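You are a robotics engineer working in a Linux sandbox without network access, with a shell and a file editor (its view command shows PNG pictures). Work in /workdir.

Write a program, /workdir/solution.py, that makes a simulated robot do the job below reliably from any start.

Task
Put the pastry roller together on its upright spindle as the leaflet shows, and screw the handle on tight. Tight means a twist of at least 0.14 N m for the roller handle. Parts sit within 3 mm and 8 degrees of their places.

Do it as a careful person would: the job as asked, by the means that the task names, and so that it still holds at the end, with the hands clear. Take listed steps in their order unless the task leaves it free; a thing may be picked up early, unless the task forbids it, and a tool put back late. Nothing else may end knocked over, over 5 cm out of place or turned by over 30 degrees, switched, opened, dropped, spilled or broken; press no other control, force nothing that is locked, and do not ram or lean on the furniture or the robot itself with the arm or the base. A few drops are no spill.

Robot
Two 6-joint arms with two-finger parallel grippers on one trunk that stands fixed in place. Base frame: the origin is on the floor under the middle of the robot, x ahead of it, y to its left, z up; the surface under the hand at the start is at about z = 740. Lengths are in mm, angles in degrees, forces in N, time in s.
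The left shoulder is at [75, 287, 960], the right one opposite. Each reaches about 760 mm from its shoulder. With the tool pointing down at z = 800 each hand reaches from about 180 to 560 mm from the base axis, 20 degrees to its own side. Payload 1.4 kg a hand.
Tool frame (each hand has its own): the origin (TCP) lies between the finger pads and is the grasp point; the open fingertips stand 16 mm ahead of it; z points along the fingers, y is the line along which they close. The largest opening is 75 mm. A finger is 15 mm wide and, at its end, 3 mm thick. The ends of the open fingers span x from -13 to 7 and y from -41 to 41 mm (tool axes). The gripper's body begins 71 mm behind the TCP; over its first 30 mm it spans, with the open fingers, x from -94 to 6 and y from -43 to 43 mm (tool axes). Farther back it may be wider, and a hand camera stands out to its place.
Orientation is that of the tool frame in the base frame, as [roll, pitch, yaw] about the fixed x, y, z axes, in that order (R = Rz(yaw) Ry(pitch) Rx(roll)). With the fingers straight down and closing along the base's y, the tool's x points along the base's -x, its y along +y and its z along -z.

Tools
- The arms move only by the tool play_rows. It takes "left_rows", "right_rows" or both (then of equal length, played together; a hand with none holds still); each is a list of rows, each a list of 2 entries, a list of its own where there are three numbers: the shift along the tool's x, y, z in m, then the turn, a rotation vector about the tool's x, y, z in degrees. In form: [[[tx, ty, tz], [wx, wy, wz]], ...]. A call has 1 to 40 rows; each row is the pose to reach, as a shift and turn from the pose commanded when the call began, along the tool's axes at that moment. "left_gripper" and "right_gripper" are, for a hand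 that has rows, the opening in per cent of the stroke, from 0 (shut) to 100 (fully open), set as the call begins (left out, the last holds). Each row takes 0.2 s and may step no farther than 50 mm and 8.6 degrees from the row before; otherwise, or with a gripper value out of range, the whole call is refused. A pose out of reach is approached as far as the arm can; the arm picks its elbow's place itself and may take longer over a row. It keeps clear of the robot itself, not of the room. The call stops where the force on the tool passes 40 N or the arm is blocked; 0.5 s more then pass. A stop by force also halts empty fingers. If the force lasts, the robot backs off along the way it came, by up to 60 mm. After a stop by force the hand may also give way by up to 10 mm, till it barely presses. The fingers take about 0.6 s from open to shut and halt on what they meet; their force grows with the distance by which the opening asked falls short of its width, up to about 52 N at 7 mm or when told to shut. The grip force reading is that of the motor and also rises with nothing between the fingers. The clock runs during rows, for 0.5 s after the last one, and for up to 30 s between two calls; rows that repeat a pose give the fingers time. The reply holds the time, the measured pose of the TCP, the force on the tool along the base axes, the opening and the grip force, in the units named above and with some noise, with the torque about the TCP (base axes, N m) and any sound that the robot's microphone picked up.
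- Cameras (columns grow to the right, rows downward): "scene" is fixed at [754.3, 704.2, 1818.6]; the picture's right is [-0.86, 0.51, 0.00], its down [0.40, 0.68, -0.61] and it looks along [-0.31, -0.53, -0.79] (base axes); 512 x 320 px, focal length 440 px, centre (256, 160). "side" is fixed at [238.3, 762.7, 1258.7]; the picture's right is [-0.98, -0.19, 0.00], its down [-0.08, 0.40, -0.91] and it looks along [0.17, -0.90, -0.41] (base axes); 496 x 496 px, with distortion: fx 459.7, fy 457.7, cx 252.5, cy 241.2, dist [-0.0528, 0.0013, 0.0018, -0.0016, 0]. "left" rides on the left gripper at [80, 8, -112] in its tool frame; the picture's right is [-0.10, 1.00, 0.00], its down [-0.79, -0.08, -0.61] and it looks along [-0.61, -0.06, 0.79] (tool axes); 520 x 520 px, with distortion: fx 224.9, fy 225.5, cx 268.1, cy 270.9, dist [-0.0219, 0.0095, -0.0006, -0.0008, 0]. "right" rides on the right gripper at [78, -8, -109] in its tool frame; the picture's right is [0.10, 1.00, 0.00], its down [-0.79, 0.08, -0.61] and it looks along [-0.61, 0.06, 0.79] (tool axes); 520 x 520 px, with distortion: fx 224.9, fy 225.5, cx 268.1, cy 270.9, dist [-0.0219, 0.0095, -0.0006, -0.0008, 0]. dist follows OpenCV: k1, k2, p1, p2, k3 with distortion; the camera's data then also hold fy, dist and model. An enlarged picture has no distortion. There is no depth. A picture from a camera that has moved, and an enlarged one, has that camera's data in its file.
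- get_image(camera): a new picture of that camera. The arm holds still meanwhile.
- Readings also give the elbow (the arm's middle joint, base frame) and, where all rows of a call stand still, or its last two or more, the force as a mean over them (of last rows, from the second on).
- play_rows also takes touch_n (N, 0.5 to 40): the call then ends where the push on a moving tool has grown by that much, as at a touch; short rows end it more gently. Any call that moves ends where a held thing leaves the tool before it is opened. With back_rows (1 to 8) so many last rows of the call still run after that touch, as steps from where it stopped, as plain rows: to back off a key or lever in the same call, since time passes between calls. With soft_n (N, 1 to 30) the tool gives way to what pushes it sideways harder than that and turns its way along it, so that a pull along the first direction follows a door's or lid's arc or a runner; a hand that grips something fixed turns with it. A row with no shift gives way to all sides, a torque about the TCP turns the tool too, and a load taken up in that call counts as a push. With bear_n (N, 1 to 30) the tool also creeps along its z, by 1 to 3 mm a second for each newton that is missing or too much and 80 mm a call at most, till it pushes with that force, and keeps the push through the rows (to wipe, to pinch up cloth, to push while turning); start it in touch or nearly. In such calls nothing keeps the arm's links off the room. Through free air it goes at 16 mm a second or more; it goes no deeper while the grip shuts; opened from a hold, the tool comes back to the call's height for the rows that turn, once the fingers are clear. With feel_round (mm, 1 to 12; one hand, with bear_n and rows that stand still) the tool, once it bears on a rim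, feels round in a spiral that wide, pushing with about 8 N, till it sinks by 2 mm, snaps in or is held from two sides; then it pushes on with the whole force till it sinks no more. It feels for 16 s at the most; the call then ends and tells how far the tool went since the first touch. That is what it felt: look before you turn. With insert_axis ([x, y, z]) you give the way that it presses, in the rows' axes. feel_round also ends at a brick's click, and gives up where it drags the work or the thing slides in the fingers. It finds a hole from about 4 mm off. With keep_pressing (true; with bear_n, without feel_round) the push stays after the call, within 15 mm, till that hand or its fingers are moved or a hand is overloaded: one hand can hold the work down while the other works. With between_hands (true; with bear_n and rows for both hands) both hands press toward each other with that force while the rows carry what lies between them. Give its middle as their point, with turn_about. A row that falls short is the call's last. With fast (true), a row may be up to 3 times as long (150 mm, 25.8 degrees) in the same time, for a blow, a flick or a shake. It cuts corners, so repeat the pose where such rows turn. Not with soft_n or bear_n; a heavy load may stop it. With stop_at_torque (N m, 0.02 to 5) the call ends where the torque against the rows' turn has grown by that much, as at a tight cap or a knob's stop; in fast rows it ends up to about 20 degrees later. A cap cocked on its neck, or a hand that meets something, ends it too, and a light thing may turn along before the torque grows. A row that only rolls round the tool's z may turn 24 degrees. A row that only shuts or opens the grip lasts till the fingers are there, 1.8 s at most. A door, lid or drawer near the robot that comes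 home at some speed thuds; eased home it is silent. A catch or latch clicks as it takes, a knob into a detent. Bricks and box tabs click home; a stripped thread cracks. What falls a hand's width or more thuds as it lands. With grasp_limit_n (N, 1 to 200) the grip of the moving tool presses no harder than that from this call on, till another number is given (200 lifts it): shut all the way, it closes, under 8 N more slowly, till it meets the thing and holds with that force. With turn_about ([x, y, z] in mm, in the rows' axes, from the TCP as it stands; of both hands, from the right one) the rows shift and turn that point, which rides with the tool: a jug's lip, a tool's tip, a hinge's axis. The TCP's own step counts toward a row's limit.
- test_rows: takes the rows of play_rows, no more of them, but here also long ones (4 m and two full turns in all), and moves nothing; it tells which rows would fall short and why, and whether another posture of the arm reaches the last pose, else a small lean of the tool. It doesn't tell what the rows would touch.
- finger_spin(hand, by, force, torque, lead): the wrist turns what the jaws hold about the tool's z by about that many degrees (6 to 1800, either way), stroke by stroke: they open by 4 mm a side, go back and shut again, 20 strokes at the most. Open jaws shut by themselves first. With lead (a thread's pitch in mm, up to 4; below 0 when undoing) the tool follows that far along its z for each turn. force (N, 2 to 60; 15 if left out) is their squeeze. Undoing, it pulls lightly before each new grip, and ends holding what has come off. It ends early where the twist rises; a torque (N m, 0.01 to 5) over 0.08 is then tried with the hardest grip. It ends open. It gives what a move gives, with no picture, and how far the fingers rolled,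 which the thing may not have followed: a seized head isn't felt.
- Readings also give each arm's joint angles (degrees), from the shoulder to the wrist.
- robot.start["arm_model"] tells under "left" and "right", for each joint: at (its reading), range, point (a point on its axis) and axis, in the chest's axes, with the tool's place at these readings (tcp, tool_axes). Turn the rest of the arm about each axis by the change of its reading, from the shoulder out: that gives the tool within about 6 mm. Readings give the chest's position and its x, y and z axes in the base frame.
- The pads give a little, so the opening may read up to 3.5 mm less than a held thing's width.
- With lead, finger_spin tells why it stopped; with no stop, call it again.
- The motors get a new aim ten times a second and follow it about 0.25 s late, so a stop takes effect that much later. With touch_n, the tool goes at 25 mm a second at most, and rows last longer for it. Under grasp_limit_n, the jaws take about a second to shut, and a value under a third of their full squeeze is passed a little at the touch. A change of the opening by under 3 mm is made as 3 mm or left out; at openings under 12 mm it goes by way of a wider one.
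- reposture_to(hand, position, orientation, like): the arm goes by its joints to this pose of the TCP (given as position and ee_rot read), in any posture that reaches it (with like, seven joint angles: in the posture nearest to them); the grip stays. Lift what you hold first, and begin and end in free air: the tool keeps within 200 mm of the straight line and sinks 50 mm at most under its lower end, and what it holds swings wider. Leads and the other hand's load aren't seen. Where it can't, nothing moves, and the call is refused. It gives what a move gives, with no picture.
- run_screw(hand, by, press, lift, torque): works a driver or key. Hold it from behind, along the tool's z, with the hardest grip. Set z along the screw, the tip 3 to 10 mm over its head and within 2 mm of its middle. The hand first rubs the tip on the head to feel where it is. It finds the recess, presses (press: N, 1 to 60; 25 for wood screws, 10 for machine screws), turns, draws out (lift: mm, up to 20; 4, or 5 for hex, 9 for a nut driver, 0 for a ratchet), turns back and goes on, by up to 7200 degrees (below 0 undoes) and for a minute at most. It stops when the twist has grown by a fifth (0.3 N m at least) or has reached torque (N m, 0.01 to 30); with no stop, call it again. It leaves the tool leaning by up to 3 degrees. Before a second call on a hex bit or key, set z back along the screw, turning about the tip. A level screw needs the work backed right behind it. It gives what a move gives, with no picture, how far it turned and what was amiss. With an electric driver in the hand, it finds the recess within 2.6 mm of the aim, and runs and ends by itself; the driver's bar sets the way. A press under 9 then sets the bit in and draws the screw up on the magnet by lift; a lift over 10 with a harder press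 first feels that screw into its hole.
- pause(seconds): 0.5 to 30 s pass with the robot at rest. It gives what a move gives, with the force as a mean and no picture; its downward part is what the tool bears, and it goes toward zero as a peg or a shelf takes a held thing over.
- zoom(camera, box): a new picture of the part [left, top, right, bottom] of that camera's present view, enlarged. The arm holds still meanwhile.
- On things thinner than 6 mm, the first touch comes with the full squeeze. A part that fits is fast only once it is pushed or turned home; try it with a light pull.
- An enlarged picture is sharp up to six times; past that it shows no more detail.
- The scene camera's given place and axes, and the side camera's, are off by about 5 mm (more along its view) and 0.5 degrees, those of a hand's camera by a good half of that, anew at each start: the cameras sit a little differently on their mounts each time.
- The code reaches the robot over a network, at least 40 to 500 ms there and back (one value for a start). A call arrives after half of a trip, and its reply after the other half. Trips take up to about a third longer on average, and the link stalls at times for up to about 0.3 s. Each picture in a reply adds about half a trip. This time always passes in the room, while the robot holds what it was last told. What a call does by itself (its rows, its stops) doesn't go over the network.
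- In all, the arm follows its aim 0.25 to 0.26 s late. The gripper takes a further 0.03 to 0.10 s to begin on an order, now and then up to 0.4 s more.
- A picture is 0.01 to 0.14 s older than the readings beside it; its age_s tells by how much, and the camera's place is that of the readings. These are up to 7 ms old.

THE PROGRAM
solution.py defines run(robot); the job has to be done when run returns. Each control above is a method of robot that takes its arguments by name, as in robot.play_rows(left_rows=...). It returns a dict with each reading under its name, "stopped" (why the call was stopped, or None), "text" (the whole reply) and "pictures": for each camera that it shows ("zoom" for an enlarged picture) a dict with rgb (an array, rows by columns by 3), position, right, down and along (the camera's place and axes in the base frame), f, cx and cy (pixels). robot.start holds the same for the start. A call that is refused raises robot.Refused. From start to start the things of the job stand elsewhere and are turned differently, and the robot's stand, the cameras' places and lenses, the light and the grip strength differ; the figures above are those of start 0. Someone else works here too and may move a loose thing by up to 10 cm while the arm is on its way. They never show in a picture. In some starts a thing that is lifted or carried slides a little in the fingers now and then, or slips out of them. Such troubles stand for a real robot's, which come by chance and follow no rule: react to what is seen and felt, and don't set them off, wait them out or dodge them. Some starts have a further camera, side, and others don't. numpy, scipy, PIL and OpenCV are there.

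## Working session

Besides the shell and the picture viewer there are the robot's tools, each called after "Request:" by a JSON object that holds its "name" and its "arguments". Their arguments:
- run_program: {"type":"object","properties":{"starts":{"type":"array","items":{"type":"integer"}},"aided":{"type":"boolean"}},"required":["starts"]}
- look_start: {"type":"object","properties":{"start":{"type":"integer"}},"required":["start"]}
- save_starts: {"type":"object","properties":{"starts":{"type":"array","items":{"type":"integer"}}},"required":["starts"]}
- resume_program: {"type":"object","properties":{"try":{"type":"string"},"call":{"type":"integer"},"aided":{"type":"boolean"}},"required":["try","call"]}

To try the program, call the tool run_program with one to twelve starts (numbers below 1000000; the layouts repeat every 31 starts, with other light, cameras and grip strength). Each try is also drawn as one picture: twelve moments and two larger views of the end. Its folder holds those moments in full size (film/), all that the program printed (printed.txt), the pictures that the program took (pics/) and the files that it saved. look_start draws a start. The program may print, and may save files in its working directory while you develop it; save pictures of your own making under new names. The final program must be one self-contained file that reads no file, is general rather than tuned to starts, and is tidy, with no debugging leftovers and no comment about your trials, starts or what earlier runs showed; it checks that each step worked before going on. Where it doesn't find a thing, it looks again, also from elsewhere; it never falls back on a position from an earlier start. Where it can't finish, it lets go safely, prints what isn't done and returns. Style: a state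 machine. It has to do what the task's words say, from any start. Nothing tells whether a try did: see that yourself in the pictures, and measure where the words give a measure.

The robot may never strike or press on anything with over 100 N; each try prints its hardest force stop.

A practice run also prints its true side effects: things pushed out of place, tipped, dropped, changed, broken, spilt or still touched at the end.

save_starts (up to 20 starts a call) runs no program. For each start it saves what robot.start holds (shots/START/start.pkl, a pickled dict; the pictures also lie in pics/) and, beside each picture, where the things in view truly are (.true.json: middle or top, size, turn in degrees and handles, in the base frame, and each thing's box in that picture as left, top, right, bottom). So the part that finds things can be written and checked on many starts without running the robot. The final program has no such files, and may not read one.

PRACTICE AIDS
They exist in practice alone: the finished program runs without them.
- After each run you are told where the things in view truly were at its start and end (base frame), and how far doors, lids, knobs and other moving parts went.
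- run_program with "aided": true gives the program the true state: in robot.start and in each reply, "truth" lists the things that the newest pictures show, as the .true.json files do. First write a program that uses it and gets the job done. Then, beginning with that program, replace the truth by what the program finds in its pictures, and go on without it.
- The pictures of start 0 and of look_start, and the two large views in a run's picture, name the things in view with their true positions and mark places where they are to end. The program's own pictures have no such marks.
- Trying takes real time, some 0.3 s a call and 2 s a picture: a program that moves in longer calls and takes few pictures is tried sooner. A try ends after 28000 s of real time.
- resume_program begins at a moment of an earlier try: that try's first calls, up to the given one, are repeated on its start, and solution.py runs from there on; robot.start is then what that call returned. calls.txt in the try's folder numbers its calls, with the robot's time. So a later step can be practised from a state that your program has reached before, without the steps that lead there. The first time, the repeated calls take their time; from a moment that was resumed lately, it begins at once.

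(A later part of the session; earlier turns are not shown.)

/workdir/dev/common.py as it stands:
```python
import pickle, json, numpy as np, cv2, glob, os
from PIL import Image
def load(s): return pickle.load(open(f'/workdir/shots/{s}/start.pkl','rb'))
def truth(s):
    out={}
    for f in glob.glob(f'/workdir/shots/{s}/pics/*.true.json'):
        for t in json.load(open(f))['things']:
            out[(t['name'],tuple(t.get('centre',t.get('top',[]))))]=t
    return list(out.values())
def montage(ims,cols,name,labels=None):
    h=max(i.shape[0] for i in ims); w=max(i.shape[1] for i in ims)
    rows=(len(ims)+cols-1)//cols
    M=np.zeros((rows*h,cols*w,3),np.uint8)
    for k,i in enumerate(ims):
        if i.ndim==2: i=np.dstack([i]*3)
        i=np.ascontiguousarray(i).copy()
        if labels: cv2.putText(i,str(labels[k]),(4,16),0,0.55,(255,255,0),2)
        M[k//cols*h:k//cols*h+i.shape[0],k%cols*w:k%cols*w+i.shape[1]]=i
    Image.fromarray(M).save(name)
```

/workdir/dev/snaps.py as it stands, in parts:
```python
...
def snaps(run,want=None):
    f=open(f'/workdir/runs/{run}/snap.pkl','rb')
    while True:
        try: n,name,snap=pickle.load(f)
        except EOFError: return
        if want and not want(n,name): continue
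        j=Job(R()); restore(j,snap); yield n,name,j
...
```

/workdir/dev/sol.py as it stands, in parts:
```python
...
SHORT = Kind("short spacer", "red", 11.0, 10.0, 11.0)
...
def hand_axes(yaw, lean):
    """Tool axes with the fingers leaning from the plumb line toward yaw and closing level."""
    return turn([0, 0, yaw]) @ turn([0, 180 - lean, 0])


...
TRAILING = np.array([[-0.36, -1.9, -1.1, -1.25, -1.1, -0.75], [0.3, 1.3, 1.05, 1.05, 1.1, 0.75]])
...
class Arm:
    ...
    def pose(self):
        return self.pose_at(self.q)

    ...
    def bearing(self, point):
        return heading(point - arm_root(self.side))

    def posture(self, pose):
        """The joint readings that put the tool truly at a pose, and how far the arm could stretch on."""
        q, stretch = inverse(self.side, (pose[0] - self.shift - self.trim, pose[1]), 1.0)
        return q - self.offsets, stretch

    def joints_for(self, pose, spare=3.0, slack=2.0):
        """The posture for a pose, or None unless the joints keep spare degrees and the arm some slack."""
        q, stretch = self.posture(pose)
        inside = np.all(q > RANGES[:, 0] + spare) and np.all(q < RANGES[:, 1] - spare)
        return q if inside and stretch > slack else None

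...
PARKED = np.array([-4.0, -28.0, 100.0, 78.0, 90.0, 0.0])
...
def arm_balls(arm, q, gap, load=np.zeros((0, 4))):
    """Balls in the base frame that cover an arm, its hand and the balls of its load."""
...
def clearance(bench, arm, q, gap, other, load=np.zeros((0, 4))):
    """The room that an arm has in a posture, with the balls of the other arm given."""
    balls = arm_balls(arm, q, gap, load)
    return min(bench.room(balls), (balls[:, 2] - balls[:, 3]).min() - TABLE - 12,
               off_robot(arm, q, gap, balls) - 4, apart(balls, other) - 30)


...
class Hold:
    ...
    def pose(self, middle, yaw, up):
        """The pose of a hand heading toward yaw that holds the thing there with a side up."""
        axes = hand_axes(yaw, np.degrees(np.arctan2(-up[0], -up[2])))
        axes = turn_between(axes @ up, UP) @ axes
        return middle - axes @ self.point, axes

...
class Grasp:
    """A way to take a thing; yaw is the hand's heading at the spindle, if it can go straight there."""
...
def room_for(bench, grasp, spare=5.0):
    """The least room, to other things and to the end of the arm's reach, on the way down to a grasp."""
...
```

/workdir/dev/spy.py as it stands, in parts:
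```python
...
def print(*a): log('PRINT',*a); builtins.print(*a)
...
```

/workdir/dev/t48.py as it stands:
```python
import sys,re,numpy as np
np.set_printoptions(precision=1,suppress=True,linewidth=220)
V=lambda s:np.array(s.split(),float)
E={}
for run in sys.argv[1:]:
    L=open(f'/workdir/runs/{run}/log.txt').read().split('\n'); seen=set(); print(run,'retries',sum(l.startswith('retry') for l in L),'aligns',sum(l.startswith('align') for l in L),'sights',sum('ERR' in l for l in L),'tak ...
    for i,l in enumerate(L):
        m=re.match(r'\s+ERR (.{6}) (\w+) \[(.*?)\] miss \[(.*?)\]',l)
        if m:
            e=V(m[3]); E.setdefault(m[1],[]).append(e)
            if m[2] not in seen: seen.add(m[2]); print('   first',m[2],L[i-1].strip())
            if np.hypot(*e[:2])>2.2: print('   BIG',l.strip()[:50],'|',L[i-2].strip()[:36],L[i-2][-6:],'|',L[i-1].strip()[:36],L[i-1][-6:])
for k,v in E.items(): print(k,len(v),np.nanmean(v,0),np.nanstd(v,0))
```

```bash
cd /workdir/runs; grep -H "^END" 030_*/log.txt | sed 's/.log.txt:END//' | tr '\n' ';'; echo; for s in 29 331; do echo == $s; grep -n -m1 -B14 -A6 "TEST" 030_start$s/log.txt | cut -c1-230; done; echo == 221; grep -n -m1 -B10 -A14 "PRINT" 030_start221/log.txt | cut -c1-200
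```

```text
030_start17 4376 s real 90 pics;030_start221 1483 s real 172 pics;030_start235 3701 s real 98 pics;030_start29 1138 s real 88 pics;030_start311 3562 s real 82 pics;030_start316 3757 s real 124 pics;030_start318 3382 s real 82 pics;030_start319 3613 s real 81 pics;030_start322 3507 s real 79 pics;030_start331 1235 s real 71 pics;030_start336 3580 s real 96 pics;030_start338 4302 s real 82 pics;
== 29
249-    fit_part #72 moved [ 6.5 -2.  -7.8] axis [-56.9   6.3   2.1] s 0.41
250-    fit_part #72 moved [ 6.3  0.4 -5.2] axis [-56.9   6.6   2. ] s 0.39
251-    fit_part #72 moved [  8.5  -5.2 -12.7] axis [-56.2  11.   -1.1] s 0.31
252-    fit_part #72 moved [ 10.    3.5 -15.5] axis [-57.2   2.5  -1.6] s 0.31
253-    fit_part #72 moved [ 8.5 -7.7 -1.5] axis [-55.   16.   -1.3] s 0.24
254-    fit_part #72 moved [ 4.9  9.6 -5.4] axis [-57.2  -1.5   3.3] s 0.23
255-    fit_part #72 moved [ 12.  -11.7 -28. ] axis [-53.2  21.1   1.9] s 0.24
256-PRINT Setback: the roller handle does not show where it was seen.
257-recover call 419 t 619
258-survey call 421 t 624
259-choose call 455 t 663 end collar
260-PRINT Setback: no end collar was found.
261-recover call 455 t 663
262-survey call 455 t 663
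263:    TEST 465 left hand would fall short: row 1, 2 (row 1: joint 4 at its end (1 is at the shoulder); short by 10.0 mm and 2.0 degrees; another posture of the arm r
264-PRINT Setback: the left arm would fall short of a pose.
265-recover call 465 t 674
266-survey call 465 t 674
267-    TEST 466 left hand would fall short: row 1, 2 (row 1: joint 4 at its end (1 is at the shoulder); short by 10.0 mm and 1.0 degrees; another posture of the arm r
268-PRINT Setback: the left arm would fall short of a pose.
269-recover call 466 t 674
== 331
229-    fit_part #67 moved [ 1.4  3.  -0.7] axis [-0.4  0.8 57.3] s 0.73
230-    settle 2 [-7.7 -2.9  4.8]
231-    nudge 8 7.9
232-    fit_part #68 moved [ 0.9 -1.3 -0.2] axis [-0.5  1.2 57.3] s 0.75
233-    settle 2 [-6.6 -2.   0.3]
234-    nudge 8 4.6
235-    fit_part #69 moved [-1.6 -1.6  0.7] axis [-0.2  0.6 57.3] s 0.79
236-   hold [ 3.6  0.  15.7] gap 23.6
237-align call 417 t 719
238-    settle 3 [14.5  8.7 -5.2]
239-    settle 2 [14.8  7.8 -0.4]
240-    fit_part #70 moved [ 3.  -0.3  0.2] axis [-4.7  1.3 57.1] s 0.76
241-    fit_tip #70 moved [-0.4  0.5 -0.1] axis [ 0.1 -0.1 57.3] s 0.78
242-    ERR end co right [ 0.2 -0.3  0.4] miss [11.8 -2.3 21.9] tilt [-4.7  1.1]
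243:    TEST 424 right hand would fall short: row 7, 8, 9, 10 (row 7: the arm can't take that pose from this posture; short by 8.0 mm and 1.0 degrees; another posture 
244-PRINT Setback: the right arm would fall short of a pose.
245-recover call 424 t 734
246-lay_aside call 426 t 738
247-    TEST 427 right hand would fall short: row 1, 2, 3, 4, 5 (row 1: the arm can't take that pose from this posture; short by 21.0 mm and 3.0 degrees; another postu
248-PRINT Setback: the right arm would fall short of a pose.
249-recover call 427 t 738
== 221
151-    nudge 2 0.8
152-thread call 298 t 426
153-inspect call 303 t 438
154-    fit_part #45 moved [ 3.5  0.7 -0.5] axis [ 0.2  0.3 57.3] s 0.54
155-choose call 304 t 438 short spacer
156-   right [620.5  14.3 745. ] yaw 74 lean 53 roll 0 gap 35.0 syaw 34
157-approach call 306 t 443
158-    fit_part #47 moved [-1.3  0.5 -0.1] axis [-0.2  0.6 57.3] s 0.77
159-   trim [ -0.2  -1.6 -10.5] next take
160-take call 311 t 454
161:PRINT Setback: the right arm finds no clear way.
162-recover call 311 t 454
163-survey call 313 t 457
164-choose call 348 t 506 short spacer
165-   right [620.8  14.4 745. ] yaw 74 lean 53 roll 0 gap 35.0 syaw 34
166-approach call 350 t 512
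167-    fit_part #61 moved [-2.5  0.4  0.1] axis [-0.2  0.7 57.3] s 0.77
168-   trim [  0.3  -1.2 -11.3] next take
169-take call 355 t 523
170-PRINT Setback: the right arm finds no clear way.
171-recover call 355 t 523
172-survey call 357 t 526
173-choose call 382 t 563 short spacer
174-   right [620.7  14.9 745. ] yaw 74 lean 53 roll 0 gap 35.0 syaw 34
175-approach call 384 t 568
```

```bash
cd /workdir/runs; sed -n 175,236p 030_start331/log.txt | grep -v "fit_part #6[3-5]" | cut -c1-200; cd ../dev; cat > t63.py <<'E'
from snaps import *
import sys
M=pickle.load(open(f'../runs/{sys.argv[1]}/moves.pkl','rb'))
for k in M:
    if int(sys.argv[2])<=k['call']<=int(sys.argv[3]):
        s=k['side']; print(k['call'],k['state'][:5],s,int(k['ok']),int(k['known']),'n' if k['nudge'] else ' ','a-q',k['a1']-k['q1'],'F',np.round(k['F']),'a',k['a1'].round())
E
python3 t63.py 030_start331 325 395
```

```text
   right [668.8 -53.3 749. ] yaw 52 lean 51 roll 0 gap 46.0 syaw 25
approach call 291 t 520
    fit_part #55 moved [ 3.1  0.2 -3.6] axis [-0.4  0.  57.3] s 0.81
   trim [ 1.9 -5.3 -4.3] next take
take call 298 t 534
    settle 2 [ 2.4 -1.   4.7]
    nudge 8 2.4
    fit_part #56 moved [ 2.4 -1.  -0.2] axis [ 1.3  0.3 57.3] s 0.83
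    settle 2 [1.5 0.4 3.6]
    nudge 2 1.0
    fit_part #57 moved [-0.7  1.3  0.9] axis [ 1.1 -0.3 57.3] s 0.83
   hold [3.2 0.  9.3] gap 20.5
align call 321 t 569
    settle 2 [-0.4  1.5 -4.1]
    fit_part #58 moved [-4.1 -0.5 -0.5] axis [ 2.6  0.2 57.2] s 0.81
    fit_tip #58 moved [ 2.4  0.2 -0.4] axis [-0.  -0.1 57.3] s 0.8
    ERR long s right [ 0.6 -0.5  0.8] miss [-2.6  0.7 11.8] tilt [2.6 0.3]
    nudge 2 0.6
enter call 326 t 580
    nudge 0 0.4
thread call 330 t 586
inspect call 335 t 596
    fit_part #59 moved [-0.8  0.1  0.8] axis [ 2.8 -0.1 57.2] s 0.77
choose call 336 t 596 crimping wheel
   right [427.8 -68.2 746. ] yaw 32 lean 35 roll 0 gap 75.0 syaw 25
approach call 336 t 596
    fit_part #61 moved [ 2.4  1.3 -0.1] axis [ 0.7 -0.1 57.3] s 0.72
   trim [-1.6 -1.6 -1.6] next take
take call 341 t 603
    settle 2 [0.2 0.3 0.3]
    nudge 0 0.4
    fit_part #62 moved [-0.  -1.3 -1.1] axis [ 0.4 -0.4 57.3] s 0.74
   hold [ 2.5 -0.  14. ] gap 50.8
align call 349 t 619
    settle 4 [-1.5 -2.4 -6.6]
    settle 2 [ 0.9 -1.5 -1.5]
    fit_tip #63 moved [-2.7 -0.   1.5] axis [ 0.   0.1 57.3] s 0.76
    ERR crimpi right [-0.1 -0.7  0.4] miss [ 2.9 -1.  27.4] tilt [ 1.3 -0. ]
    nudge 2 0.7
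enter call 358 t 637
    nudge 2 0.6
thread call 364 t 646
    TEXT 367 right hand out of reach, approached as far as the arm can: row 1 (row 1: the arm can't take that pose from this posture; short by 0.0 mm and 4.0 degrees)
inspect call 369 t 654
choose call 370 t 654 end collar
   right [ 353.1 -255.1  744.5] yaw -66 lean 35 roll 0 gap 50.0 syaw 25
approach call 370 t 654
    fit_part #66 moved [-0.8  0.3 -0. ] axis [-0.7  0.6 57.3] s 0.71
   trim [-0.5  0.3 -1.8] next take
take call 375 t 663
    settle 2 [-13.6  -4.5   7.5]
    nudge 8 10.1
    fit_part #67 moved [ 1.4  3.  -0.7] axis [-0.4  0.8 57.3] s 0.73
    settle 2 [-7.7 -2.9  4.8]
    nudge 8 7.9
    fit_part #68 moved [ 0.9 -1.3 -0.2] axis [-0.5  1.2 57.3] s 0.75
    settle 2 [-6.6 -2.   0.3]
    nudge 8 4.6
    fit_part #69 moved [-1.6 -1.6  0.7] axis [-0.2  0.6 57.3] s 0.79
   hold [ 3.6  0.  15.7] gap 23.6
326 align -1 1 1 n a-q [-0.5  1.4  0.6 -1.1 -0.8  0.8] F [-1.  1.  2.] a [24. 24. 91. 17. 89. -1.]
328 enter -1 1 1   a-q [-0.5  1.3  0.8 -1.1 -0.9  0.7] F [-1.  0.  2.] a [24. 24. 92. 15. 89. -1.]
330 enter -1 1 1   a-q [-0.5  1.2  1.1 -1.8 -0.9  0.7] F [-1.  1.  2.] a [24. 25. 95. 12. 89. -1.]
332 threa -1 1 1   a-q [-0.4  1.4  0.4 -0.7 -0.6  0.7] F [1. 1. 3.] a [ 23.  26. 103.   1.  89.  -1.]
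333 threa -1 1 1   a-q [-0.4  1.4  0.4 -0.7 -0.5  0.7] F [0. 1. 3.] a [ 23.  26. 103.   1.  89.  -1.]
335 threa -1 1 1   a-q [-0.5 -1.6  0.9 -1.3 -0.7  0.6] F [4. 3. 0.] a [ 23.  10. 119.  -3.  88.  -1.]
337 appro -1 1 1   a-q [-0.6 -1.7  1.1 -1.6 -1.   0.6] F [-0.  0. -0.] a [ 23.  10. 119.  -3.  88.  -1.]
339 appro -1 1 1   a-q [ 0.4  1.1 -1.4  1.5  0.8 -0.6] F [-4. -4.  2.] a [ 32.  30. 114.   4.  91.  -3.]
343 take -1 1 1   a-q [-0.5  1.2  0.9 -1.2 -0.9  0.7] F [ 0. -0.  2.] a [ 31.  34. 117.  -2.  89.  -1.]
345 take -1 1 1   a-q [-0.5  1.8  0.6 -1.6 -0.7  0.8] F [-1. -0.  5.] a [ 31.  39. 118.  -8.  89.  -1.]
347 take -1 1 1   a-q [-0.3  1.7  0.8 -1.4 -0.6  0.7] F [-1. -1.  4.] a [ 31.  39. 118.  -8.  89.  -1.]
349 take -1 1 1   a-q [-0.3 -2.1 -1.6  1.3 -0.5  0.7] F [-0.  0. -4.] a [ 31.  27. 113.   5.  89.  -1.]
353 align -1 1 1   a-q [-0.3 -2.5  0.7 -1.7 -0.9  0.7] F [8. 5. 2.] a [23. 36. 54. 55. 89. -1.]
355 align -1 1 1   a-q [-0.1 -2.8  1.2 -2.  -0.7  0.9] F [9. 4. 3.] a [24. 37. 52. 56. 89. -1.]
358 align -1 1 1 n a-q [-0.2 -2.5  0.6 -1.4 -0.8  0.8] F [10.  4.  3.] a [24. 36. 52. 56. 89. -1.]
360 enter -1 1 1   a-q [-0.1 -2.8  1.  -1.8 -0.6  0.8] F [8. 5. 2.] a [24. 35. 60. 49. 89. -1.]
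362 enter -1 1 1 n a-q [-0.2 -2.8  1.1 -1.7 -0.7  0.7] F [7. 4. 1.] a [24. 35. 61. 49. 89. -1.]
364 enter -1 1 1   a-q [-0.3 -2.8  1.4 -2.3 -0.7  0.7] F [9. 4. 0.] a [24. 34. 64. 47. 89. -1.]
366 threa -1 1 1   a-q [ 0.3 -2.5  0.6 -1.4  0.9  0.6] F [8. 3. 1.] a [24. 33. 72. 39. 91. -1.]
367 threa -1 1 1   a-q [ 0.4 -2.7  0.9 -1.7  1.1  0.7] F [ 1. -0. -0.] a [24. 33. 72. 39. 91. -1.]
369 threa -1 1 1   a-q [ 0.4 -4.9  7.4 -8.2  1.1  0.7] F [6. 3. 2.] a [24. 19. 91. 33. 91. -1.]
371 appro -1 1 1   a-q [ 0.3 -5.   7.4 -8.2  0.9  0.6] F [6. 4. 2.] a [24. 19. 91. 33. 91. -1.]
373 appro -1 1 1   a-q [ 0.3 -0.1  3.  -7.1  1.2  2.8] F [ 3.  2. -2.] a [ 21.  16. 129.  31. 126.  86.]
377 take -1 1 1   a-q [ 0.1  3.3  1.9 -7.  -0.8  2.4] F [-0.  1.  2.] a [ 21.  24. 131.  26. 125.  86.]
379 take -1 1 1 n a-q [ 0.3  2.6  2.  -7.1 -0.6  2.8] F [1. 1. 2.] a [ 21.  24. 131.  25. 125.  87.]
381 take -1 1 1 n a-q [ 0.2  2.7  2.  -7.2 -0.6  2.3] F [-1.  0.  2.] a [ 21.  24. 131.  25. 124.  87.]
383 take -1 1 1 n a-q [ 0.1  2.7  2.  -7.  -0.5  2.3] F [-0.  1.  2.] a [ 20.  24. 131.  25. 124.  87.]
385 take -1 1 1 n a-q [ 0.1  2.7  1.9 -7.  -0.5  2.7] F [1. 2. 2.] a [ 20.  24. 131.  25. 124.  87.]
387 take -1 1 1   a-q [ 0.3  4.5  1.1 -7.1 -0.6  2.3] F [-1.  1.  4.] a [ 20.  30. 132.  19. 124.  87.]
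390 take -1 1 1   a-q [ 0.2  3.1  2.  -6.9 -0.7  2.3] F [-0.  1.  2.] a [ 21.  27. 128.  26. 125.  87.]
392 take -1 1 1 n a-q [ 0.1  3.   1.8 -7.2 -0.7  2.1] F [-1. -0.  2.] a [ 21.  27. 128.  26. 125.  88.]
394 take -1 1 1 n a-q [ 0.2  2.9  1.8 -6.7 -0.5  2.6] F [1. 1. 2.] a [ 21.  27. 128.  26. 125.  88.]
```

```bash
cd /workdir/dev; python3 t63.py 030_start29 440 470; python3 - <<'E'
from snaps import *
m=load(0)['arm_model']['left']; print([j['range'] for j in (m if isinstance(m,list) else [v for v in m.values() if isinstance(v,list) and isinstance(v[0],dict)][0])] if not 'range' in m else m['range'])
for f in sorted(glob.glob('../runs/030_*/moves.pkl')):
    M=[k for k in pickle.load(open(f,'rb')) if k['state'] in('approach','survey','calibrate','align','choose') and k['rows']>6]
    E=np.array([k['a1']-k['q1']-TRAILING[k['forth'],range(6)] for k in M]); L=np.array([k['lag']-TRAILING for k in M])
    print(f[8:20],abs(E).max(0),np.percentile(abs(E),95,axis=0),'lag',abs(L).max((0,1)))
E
```

```text
440 surve 1 1 1   a-q [ 0.3 -2.3  5.5 -5.9 -0.5  0.3] F [0. 1. 2.] a [ 25.   1. 102.  78.  91.  29.]
443 surve 1 1 1   a-q [-0.9 -2.9  6.  -7.4 -2.  -2. ] F [-6. -0. -4.] a [  6.  19.  72.  71.  82. -25.]
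446 surve 1 1 1   a-q [ 0.5 -3.7  6.4 -7.2  1.2  0.5] F [-6.  4. -4.] a [ 30.  29.  58.  68. 101.  31.]
449 surve 1 1 1   a-q [ 0.7 -5.4  6.9 -6.5 -0.4 -2.1] F [ 4. -3.  3.] a [ 34.   4.  89.  67.  77. -38.]
452 surve 1 1 1   a-q [-1.2 -2.   4.5 -7.2  0.  -0.4] F [ 3. -1.  2.] a [ 14. -18. 138.  44.  90.   3.]
457 surve 1 1 1   a-q [ 0.5 -3.   5.1 -4.2 -0.2  0.1] F [-5.  4. -4.] a [34.  8. 86. 82. 89.  6.]
460 surve 1 1 1   a-q [-0.4 -2.5  4.5 -6.1 -1.7 -2. ] F [-8.  1. -4.] a [ 12.  25.  61.  76.  76. -50.]
463 surve 1 1 1   a-q [  0.6  -7.4  15.2 -10.9   1.5   0.7] F [-4.  3. -1.] a [32. 37. 45. 68. 91.  4.]
[[-148.0, 173.0], [-88.0, 118.0], [0.0, 0.0], [2.0, 175.0], [-88.0, 88.0], [2.0, 178.0], [-118.0, 118.0]]
030_start17/ [1.4 3.  4.6 6.4 4.1 2.8] [1.2 2.5 4.1 6.  2.8 1.7] lag [1.3 1.6 3.5 5.9 3.3 2.5]
030_start221 [0.8 2.1 2.2 1.4 1.2 1.4] [0.4 1.8 1.2 0.7 0.5 0.5] lag [0.6 1.7 1.3 1.  0.4 0.8]
030_start235 [1.1 2.1 1.6 1.5 1.3 1.2] [0.4 1.7 0.9 0.9 0.8 0.6] lag [0.9 1.3 0.8 0.8 0.6 0.9]
030_start29/ [ 3.4  8.7 16.3  9.7  3.3  1.5] [0.5 4.2 6.4 5.9 0.9 1.2] lag [0.9 3.7 3.1 5.3 1.3 1.3]
030_start311 [1.  2.  1.6 1.7 0.6 0.7] [0.4 1.6 0.9 1.  0.4 0.4] lag [0.4 1.5 0.9 0.7 0.5 0.7]
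030_start316 [1.2 2.  1.8 1.4 0.8 0.9] [0.5 1.4 0.9 0.8 0.5 0.5] lag [1.  1.3 1.3 1.3 0.6 0.5]
030_start318 [0.5 1.5 1.7 1.7 0.6 0.6] [0.4 0.9 0.7 1.  0.5 0.4] lag [0.4 1.2 0.5 0.6 0.6 0.5]
030_start319 [1.4 1.9 1.3 1.2 0.6 0.9] [0.6 1.5 0.8 0.9 0.4 0.5] lag [0.9 1.6 1.5 1.2 0.5 0.8]
030_start322 [0.4 1.6 0.9 1.5 0.7 0.6] [0.3 1.3 0.8 1.  0.5 0.3] lag [0.3 1.  0.7 0.9 0.4 0.4]
030_start331 [ 0.7  6.8 11.6  9.3  1.5  2. ] [0.6 2.7 3.7 6.4 1.  0.5] lag [0.6 1.6 1.6 5.5 1.1 1.5]
030_start336 [1.1 2.1 1.5 1.1 0.9 1.4] [0.5 1.8 1.  0.9 0.4 1. ] lag [0.8 1.7 0.8 0.7 0.4 1.2]
030_start338 [0.3 1.6 2.2 1.6 0.6 0.6] [0.2 1.2 0.8 1.1 0.3 0.3] lag [0.2 1.3 1.  0.8 0.3 0.3]
```

```bash
cd /workdir/dev; cat > t66.py <<'E'
from snaps import *
for n,name,j in snaps('030_start221',lambda n,s:n in(304,311) and s in('choose','take')):
    b=j.bench
    if name=='take':
        a=j.arm; g=j.grasp; q=a.joints_for(g.pose(52)); other=arm_balls(a.partner,PARKED,75)
        print([round(clearance(b,a,q+np.array([s*1.3,0,0,0,2*s,-2]),g.gap,other),1) for s in(-1,0,1)]); continue
    th=[t for t in b.things if t.kind is SHORT][0]
    for a in j.arms:
        print(a.name,a.bearing(th.point))
        for lean in (30,35,40,45,48,51,53):
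            row=[]
            for sw in np.arange(-60,61,7.5):
                g=Grasp(a,th,hand_axes(a.bearing(th.point)+sw,lean),35.); r=room_for(b,g); st=a.posture(g.pose())[1]
                row.append('   .   ' if r<-50 else f'{r:3.0f}/{st:3.0f}')
            print(lean,*row)
E
python3 t66.py
```

```text
left -27.008655873170348
30    .       .       .       .       .       .       .       .       .       .       .       .       .       .       .       .       .   
35    .       .       .       .       .    -16/  3 -15/  8 -14/ 10 -16/ 11 -24/ 10 -34/  8 -40/  3    .       .       .       .       .   
40    .       .       .     -6/  4 -13/ 14 -18/ 22 -20/ 27 -20/ 30 -24/ 32 -29/ 30 -37/ 27 -42/ 22 -34/ 14 -30/  5    .       .       .   
45    .       .     -1/  6  -6/ 19 -13/ 30 -20/ 39 -20/ 45 -23/ 49 -31/ 50 -38/ 49 -38/ 46 -38/ 40 -38/ 31 -35/ 20 -28/  6    .       .   
48    .       .     -1/ 13  -6/ 28 -12/ 40 -20/ 49 -20/ 56 -24/ 60 -33/ 61 -38/ 60 -38/ 56 -38/ 50 -38/ 40 -38/ 29 -30/ 14    .       .   
51    .      2/  2  -1/ 20  -6/ 36 -13/ 49 -20/ 58 -20/ 66 -24/ 70 -34/ 71 -38/ 70 -39/ 66 -38/ 59 -38/ 49 -38/ 37 -30/ 21 -20/  3    .   
53    .      2/  6  -6/ 25  -6/ 41 -13/ 54 -20/ 64 -20/ 72 -23/ 76 -33/ 78 -38/ 76 -42/ 72 -38/ 65 -38/ 55 -38/ 42 -30/ 26 -20/  7    .   
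right 29.285467906278814
30    .       .       .       .       .       .       .       .       .       .       .       .       .       .       .       .       .   
35    .       .       .       .       .       .       .       .       .       .       .       .       .       .       .       .       .   
40    .       .       .       .       .    -30/  2 -25/  7 -20/ 10 -20/ 11 -18/ 10 -13/  6  -8/  1    .       .       .       .       .   
45    .       .       .    -38/  0 -38/ 11 -38/ 20 -32/ 26 -24/ 29 -20/ 30 -20/ 29 -14/ 25  -7/ 18  -2/ 10    .       .       .       .   
48    .       .       .    -38/  9 -38/ 21 -38/ 30 -34/ 36 -25/ 40 -20/ 41 -20/ 39 -13/ 35  -7/ 28  -2/ 19   1/  7    .       .       .   
51    .       .    -38/  2 -38/ 17 -38/ 30 -41/ 39 -35/ 46 -25/ 50 -20/ 51 -20/ 49 -14/ 45  -7/ 38  -4/ 28  -5/ 15  -0/ -0    .       .   
53    .       .    -38/  7 -38/ 23 -38/ 35 -42/ 45 -35/ 52 -25/ 56 -20/ 58 -20/ 56 -14/ 51  -7/ 44  -4/ 34  -5/ 21   5/  5    .       .   Traceback (most recent call last):
  File "/workdir/dev/t66.py", line 6, in <module>
    print([round(clearance(b,a,q+np.array([s*1.3,0,0,0,2*s,-2]),g.gap,other),1) for s in(-1,0,1)]); continue
                               ~^~~~~~~~~~~~~~~~~~~~~~~~~~~~~~~
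TypeError: unsupported operand type(s) for +: 'NoneType' and 'float'
```

```bash
cd /workdir/runs; for s in 235 336 316; do echo == $s; grep -n -B15 "PRINT Setback" 030_start$s/log.txt | cut -c1-150; done; grep -n -B3 -A2 STOP 030_start311/log.txt | cut -c1-150; grep -c "TEXT.*out of reach" 030_*/log.txt | grep -v :0
```

```text
== 235
240-    nudge 0 0.9
241-thread call 437 t 626
242-inspect call 442 t 632
243-    fit_part #70 moved [ 0.8 -1.7 -0.2] axis [-0.2  0.4 57.3] s 0.64
244-choose call 443 t 632 roller handle
245-   left [518.7 157.  754. ] yaw 70 lean -10 roll 0 gap 54.0 syaw None
246-approach call 443 t 632
247-    fit_part #72 moved [  0.6   9.9 -11.2] axis [57.1  2.4  3.7] s 0.27
248-    fit_part #72 moved [  1.   10.1 -11.7] axis [57.2  2.1  2.8] s 0.27
249-    fit_part #72 moved [-9.4  9.9  6.4] axis [56.2  9.9  5.1] s 0.32
250-    fit_part #72 moved [-18.   12.8  22.5] axis [56.8 -7.2 -0.9] s 0.25
251-    fit_part #72 moved [-13.    6.9  13.3] axis [52.3 23.1  3.5] s 0.36
252-    fit_part #72 moved [  2.    8.6 -13. ] axis [ 55.5 -14.2   1.1] s 0.18
253-    fit_part #72 moved [-6.9  8.2  4.4] axis [51.7 24.6 -2. ] s 0.45
254-    fit_part #72 moved [-5.  12.9  0.7] axis [ 51.2 -25.7  -0.9] s 0.17
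255:PRINT Setback: the roller handle does not show where it was seen.
== 336
205-    settle 2 [-3.2  0.1 -3.5]
206-    fit_part #63 moved [-3.6 -0.5  1.2] axis [ 1.8  0.3 57.3] s 0.74
207-    fit_tip #63 moved [ 1.  -0.4  0.5] axis [ 0.  -0.2 57.3] s 0.63
208-    ERR crimpi left [ 3.6 -0.7 -0. ] miss [-4.6 -2.1 22. ] tilt [1.8 0.2]
209-    nudge 8 2.8
210-    settle 2 [-2.8  0.8 -6.1]
211-    fit_part #64 moved [ 5.7  0.  -0.4] axis [ 0.3 -0.1 57.3] s 0.72
212-    fit_tip #64 moved [ 1.4 -0.4  0.5] axis [ 0.  -0.1 57.3] s 0.59
213-    ERR crimpi left [ 4.3 -0.4 -0.2] miss [ 0.1  0.1 21.8] tilt [ 0.3 -0.1]
214-    nudge 0 0.1
215-enter call 377 t 546
216-    nudge 0 0.7
217-thread call 381 t 552
218-inspect call 386 t 560
219-    fit_part #65 moved [0.7 0.5 0.3] axis [ 0.4 -0.  57.3] s 0.54
220:PRINT Setback: the crimping wheel does not show on the stack.
== 316
160-    fit_part #49 moved [ 2.3  0.2 -0.6] axis [ 0.2 -0.7 57.3] s 0.7
161-   trim [-2.3 -2.7 -2.9] next take
162-take call 294 t 426
163-    settle 2 [ -1.6  -3.4 -11.2]
164-    nudge 2 0.4
165-    fit_part #50 moved [ 1.2 -2.  -1. ] axis [ 0.  -0.8 57.3] s 0.71
166-    settle 2 [-1.4 -2.2 -6.1]
167-    nudge 2 0.2
168-    fit_part #51 moved [-0.1 -0.  -0.2] axis [ 0.  -0.8 57.3] s 0.71
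169-    settle 2 [-1.6 -2.2 -7.8]
170-    nudge 8 1.8
171-    fit_part #52 moved [-0.1 -0.2  0.3] axis [ 0.  -0.8 57.3] s 0.7
172-    settle 2 [-1.2 -2.2 -7.8]
173-    nudge 6 0.9
174-    fit_part #53 moved [-0.   0.  -0.1] axis [-0.  -0.7 57.3] s 0.7
175:PRINT Setback: the fingers did not come down round the spiked wheel.
--
279-    fit_part #93 moved [-6.6 -1.2 -0.5] axis [-57.    5.8   1. ] s 0.67
280-   trim [1.  3.9 0.5] next take
281-take call 552 t 770
282-    settle 2 [ -4.8  -1.  -12.1]
283-    nudge 8 1.5
284-    fit_part #94 moved [-1.9 -2.9 -0.8] axis [-57.1   5.2  -0.2] s 0.66
285-    settle 2 [ 2.1 -0.1  3.8]
286-    nudge 8 8.0
287-    fit_part #95 moved [-0.1  0.1 -0.2] axis [-57.    5.7   0.2] s 0.7
288-    settle 2 [-2.6  1.1 -8. ]
289-    nudge 4 0.8
290-    fit_part #96 moved [-0.4  0.5 -0.3] axis [-57.2   2.6   0.4] s 0.71
291-    settle 2 [ 0.1 -0.6  3.9]
292-    nudge 0 0.7
293-    fit_part #97 moved [0.2 0.4 0.3] axis [-57.1   4.7   0.2] s 0.71
294:PRINT Setback: the fingers did not come down round the roller handle.
246-    settle 2 [-0.  -1.1  0. ]
247-    nudge 0 1.0
248-    fit_part #68 moved [ 0.2 -0.9 -0.2] axis [-0.   0.8 57.3] s 0.77
249:    STOP 374 stopped in row 1 (right hand): the force on the tool passed its limit at 40 N (the readings are from after the stop); the commanded p
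250-   hold [ 2.9  0.  14.7] gap 24.4
251-align call 377 t 594
030_start17/log.txt:2
030_start29/log.txt:1
030_start331/log.txt:1
```

```bash
cd /workdir/dev; python3 t48.py $(cd ../runs; ls -d 030_*) | grep -v first | cut -c1-150; grep -h -B1 "^finish" ../runs/030_*/log.txt | grep joint | cut -c1-60;  grep -h -B2 "^finish" ../runs/030_*/log.txt | grep gaps
```

```text
030_start17 retries 2 aligns 13 sights 20 takes 12 setbacks 0
   BIG ERR crimpi right [ 2.7  0.4 -1.7] miss [ 0.  -1.4  | fit_part #64 moved [-1.6 -0.3  0.7]  s 0.72 | fit_tip #64 moved [-1.1 -0.3  1.4] a s 0.74
030_start221 retries 3 aligns 8 sights 11 takes 16 setbacks 11
030_start235 retries 0 aligns 11 sights 16 takes 12 setbacks 1
030_start29 retries 1 aligns 10 sights 15 takes 11 setbacks 11
030_start311 retries 2 aligns 13 sights 18 takes 11 setbacks 0
   BIG ERR crimpi left [ 2.3 -0.1 -0.3] miss [-0.9 -1.2 2 | fit_part #64 moved [-2.1 -0.   0.4]  s 0.71 | fit_tip #64 moved [-0.1  0.1  0.4] a s 0.72
030_start316 retries 2 aligns 13 sights 18 takes 14 setbacks 2
030_start318 retries 0 aligns 11 sights 16 takes 11 setbacks 0
030_start319 retries 1 aligns 12 sights 17 takes 11 setbacks 0
   BIG ERR roller right [ 6.9 -0.   1.1] miss [-0.6 -2.3  | fit_part #74 moved [3.7 0.  0.2] axi s 0.61 | fit_tip #74 moved [ 3.4  0.1 -1.9] a s 0.78
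030_start322 retries 1 aligns 12 sights 15 takes 11 setbacks 0
   BIG ERR long s left [ 2.3 -0.5 -0.1] miss [-0.4 -0.1 1 | fit_part #57 moved [-0.1 -0.4 -0.2]  s 0.65 | fit_tip #57 moved [-0.5 -0.1  0.3] a  s 0.7
030_start331 retries 0 aligns 10 sights 11 takes 11 setbacks 11
   BIG ERR crimpi right [ 2.3 -0.2  0. ] miss [-3.8  3.7  | fit_part #18 moved [-2.4 -0.   1.1]  s 0.75 | fit_tip #18 moved [ 1.   0.  -0.6] a s 0.73
   BIG ERR crimpi right [ 2.3 -0.2  0. ] miss [-3.8  3.7  | fit_tip #18 moved [ 1.   0.  -0.6] a s 0.73 | ERR crimpi right [ 2.3 -0.2  0. ] mi  -0.3]
030_start336 retries 0 aligns 11 sights 17 takes 11 setbacks 1
   BIG ERR crimpi left [ 3.6 -0.7 -0. ] miss [-4.6 -2.1 2 | fit_part #63 moved [-3.6 -0.5  1.2]  s 0.74 | fit_tip #63 moved [ 1.  -0.4  0.5] a s 0.63
   BIG ERR crimpi left [ 4.3 -0.4 -0.2] miss [ 0.1  0.1 2 | fit_part #64 moved [ 5.7  0.  -0.4]  s 0.72 | fit_tip #64 moved [ 1.4 -0.4  0.5] a s 0.59
030_start338 retries 3 aligns 14 sights 18 takes 11 setbacks 0
   BIG ERR roller right [ 3.  -0.5  2.6] miss [ 4.3 -0.1  | enter call 441 t 713  t 713 | fit_tip #72 moved [-0.7  0.2  0. ] a  s 0.7
crimpi 47 [ 0.5 -0.1  0.5] [1.2 0.4 0.6]
long s 33 [ 0.6 -0.   0.3] [0.9 0.5 0.6]
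spiked 45 [ 0.1 -0.3  0.6] [1.  0.5 0.6]
short  30 [ 0.3 -0.1  0.3] [0.8 0.4 0.4]
end co 13 [ 0.1 -0.3  0.4] [0.8 0.3 0.6]
roller 24 [-0.2 -0.   0.1] [1.8 0.5 0.7]
    joint #89 [-0.7 -2.  -4.7] gap 2.3 s 0.79 F [0.2, -2.1, 
    joint #97 [-2.4 -1.4 -2.6] gap 2.3 s 0.72 F [-1.2, 0.2, 
    joint #81 [-1.3 -2.3 -3.7] gap 2.2 s 0.68 F [0.2, -0.1, 
    joint #123 [-2.6  0.1 -2.6] gap 2.4 s 0.77 F [-1.4, 0.1,
    joint #81 [-3.1  0.4 -3.7] gap 2.4 s 0.73 F [-2.6, -6.7,
    joint #80 [-5.7 -1.  -2.3] gap 2.1 s 0.72 F [-0.4, -1.5,
    joint #78 [-2.5 -1.5 -4.6] gap 2.4 s 0.67 F [-0.4, 0.2, 
    joint #95 [-2.9 -0.5 -2.3] gap 2.5 s 0.69 F [-0.2, -5.2,
    joint #81 [-2.7  2.2 -4.9] gap 1.8 s 0.65 F [-3.1, -4.9,
    gaps [28.8, 26.4, 27.7, 26.6] Tz [0.03, 0.13, 0.44, 0.13] grip 9.4 F [-4.1, -2.9, 1.9]
    gaps [28.3, 25.8, 26.7, 29.0] Tz [0.13, 0.16, 0.44, 0.24] grip 11.1 F [-6.8, -1.4, -1.2]
    gaps [28.7, 25.6, 25.9, 27.5] Tz [0.21, 0.07, 0.37, 0.33] grip 16.7 F [-5.3, -0.7, 1.4]
    gaps [27.9, 25.4, 26.2, 27.5] Tz [0.16, 0.3, 0.51, 0.37] grip 19.3 F [0.3, -6.1, 0.4]
    gaps [28.0, 25.9, 27.3, 29.0] Tz [0.07, 0.14, 0.33, 0.16] grip 11.5 F [-1.9, -6.9, -0.1]
    gaps [25.8, 27.4, 28.6, 27.5] Tz [0.17, 0.38, 0.23, 0.09] grip 8.0 F [-1.6, -6.1, -0.2]
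    gaps [29.1, 26.9, 26.3, 28.3] Tz [0.19, 0.09, 0.34, 0.25] grip 11.9 F [-5.4, -3.2, -0.1]
    gaps [25.6, 27.0, 28.4, 27.4] Tz [0.18, 0.41, 0.29, 0.13] grip 8.7 F [0.0, -6.0, -0.9]
    gaps [29.5, 28.1, 25.9, 27.7] Tz [0.12, 0.1, 0.12, 0.34] grip 12.0 F [-1.9, -6.6, 2.4]
```

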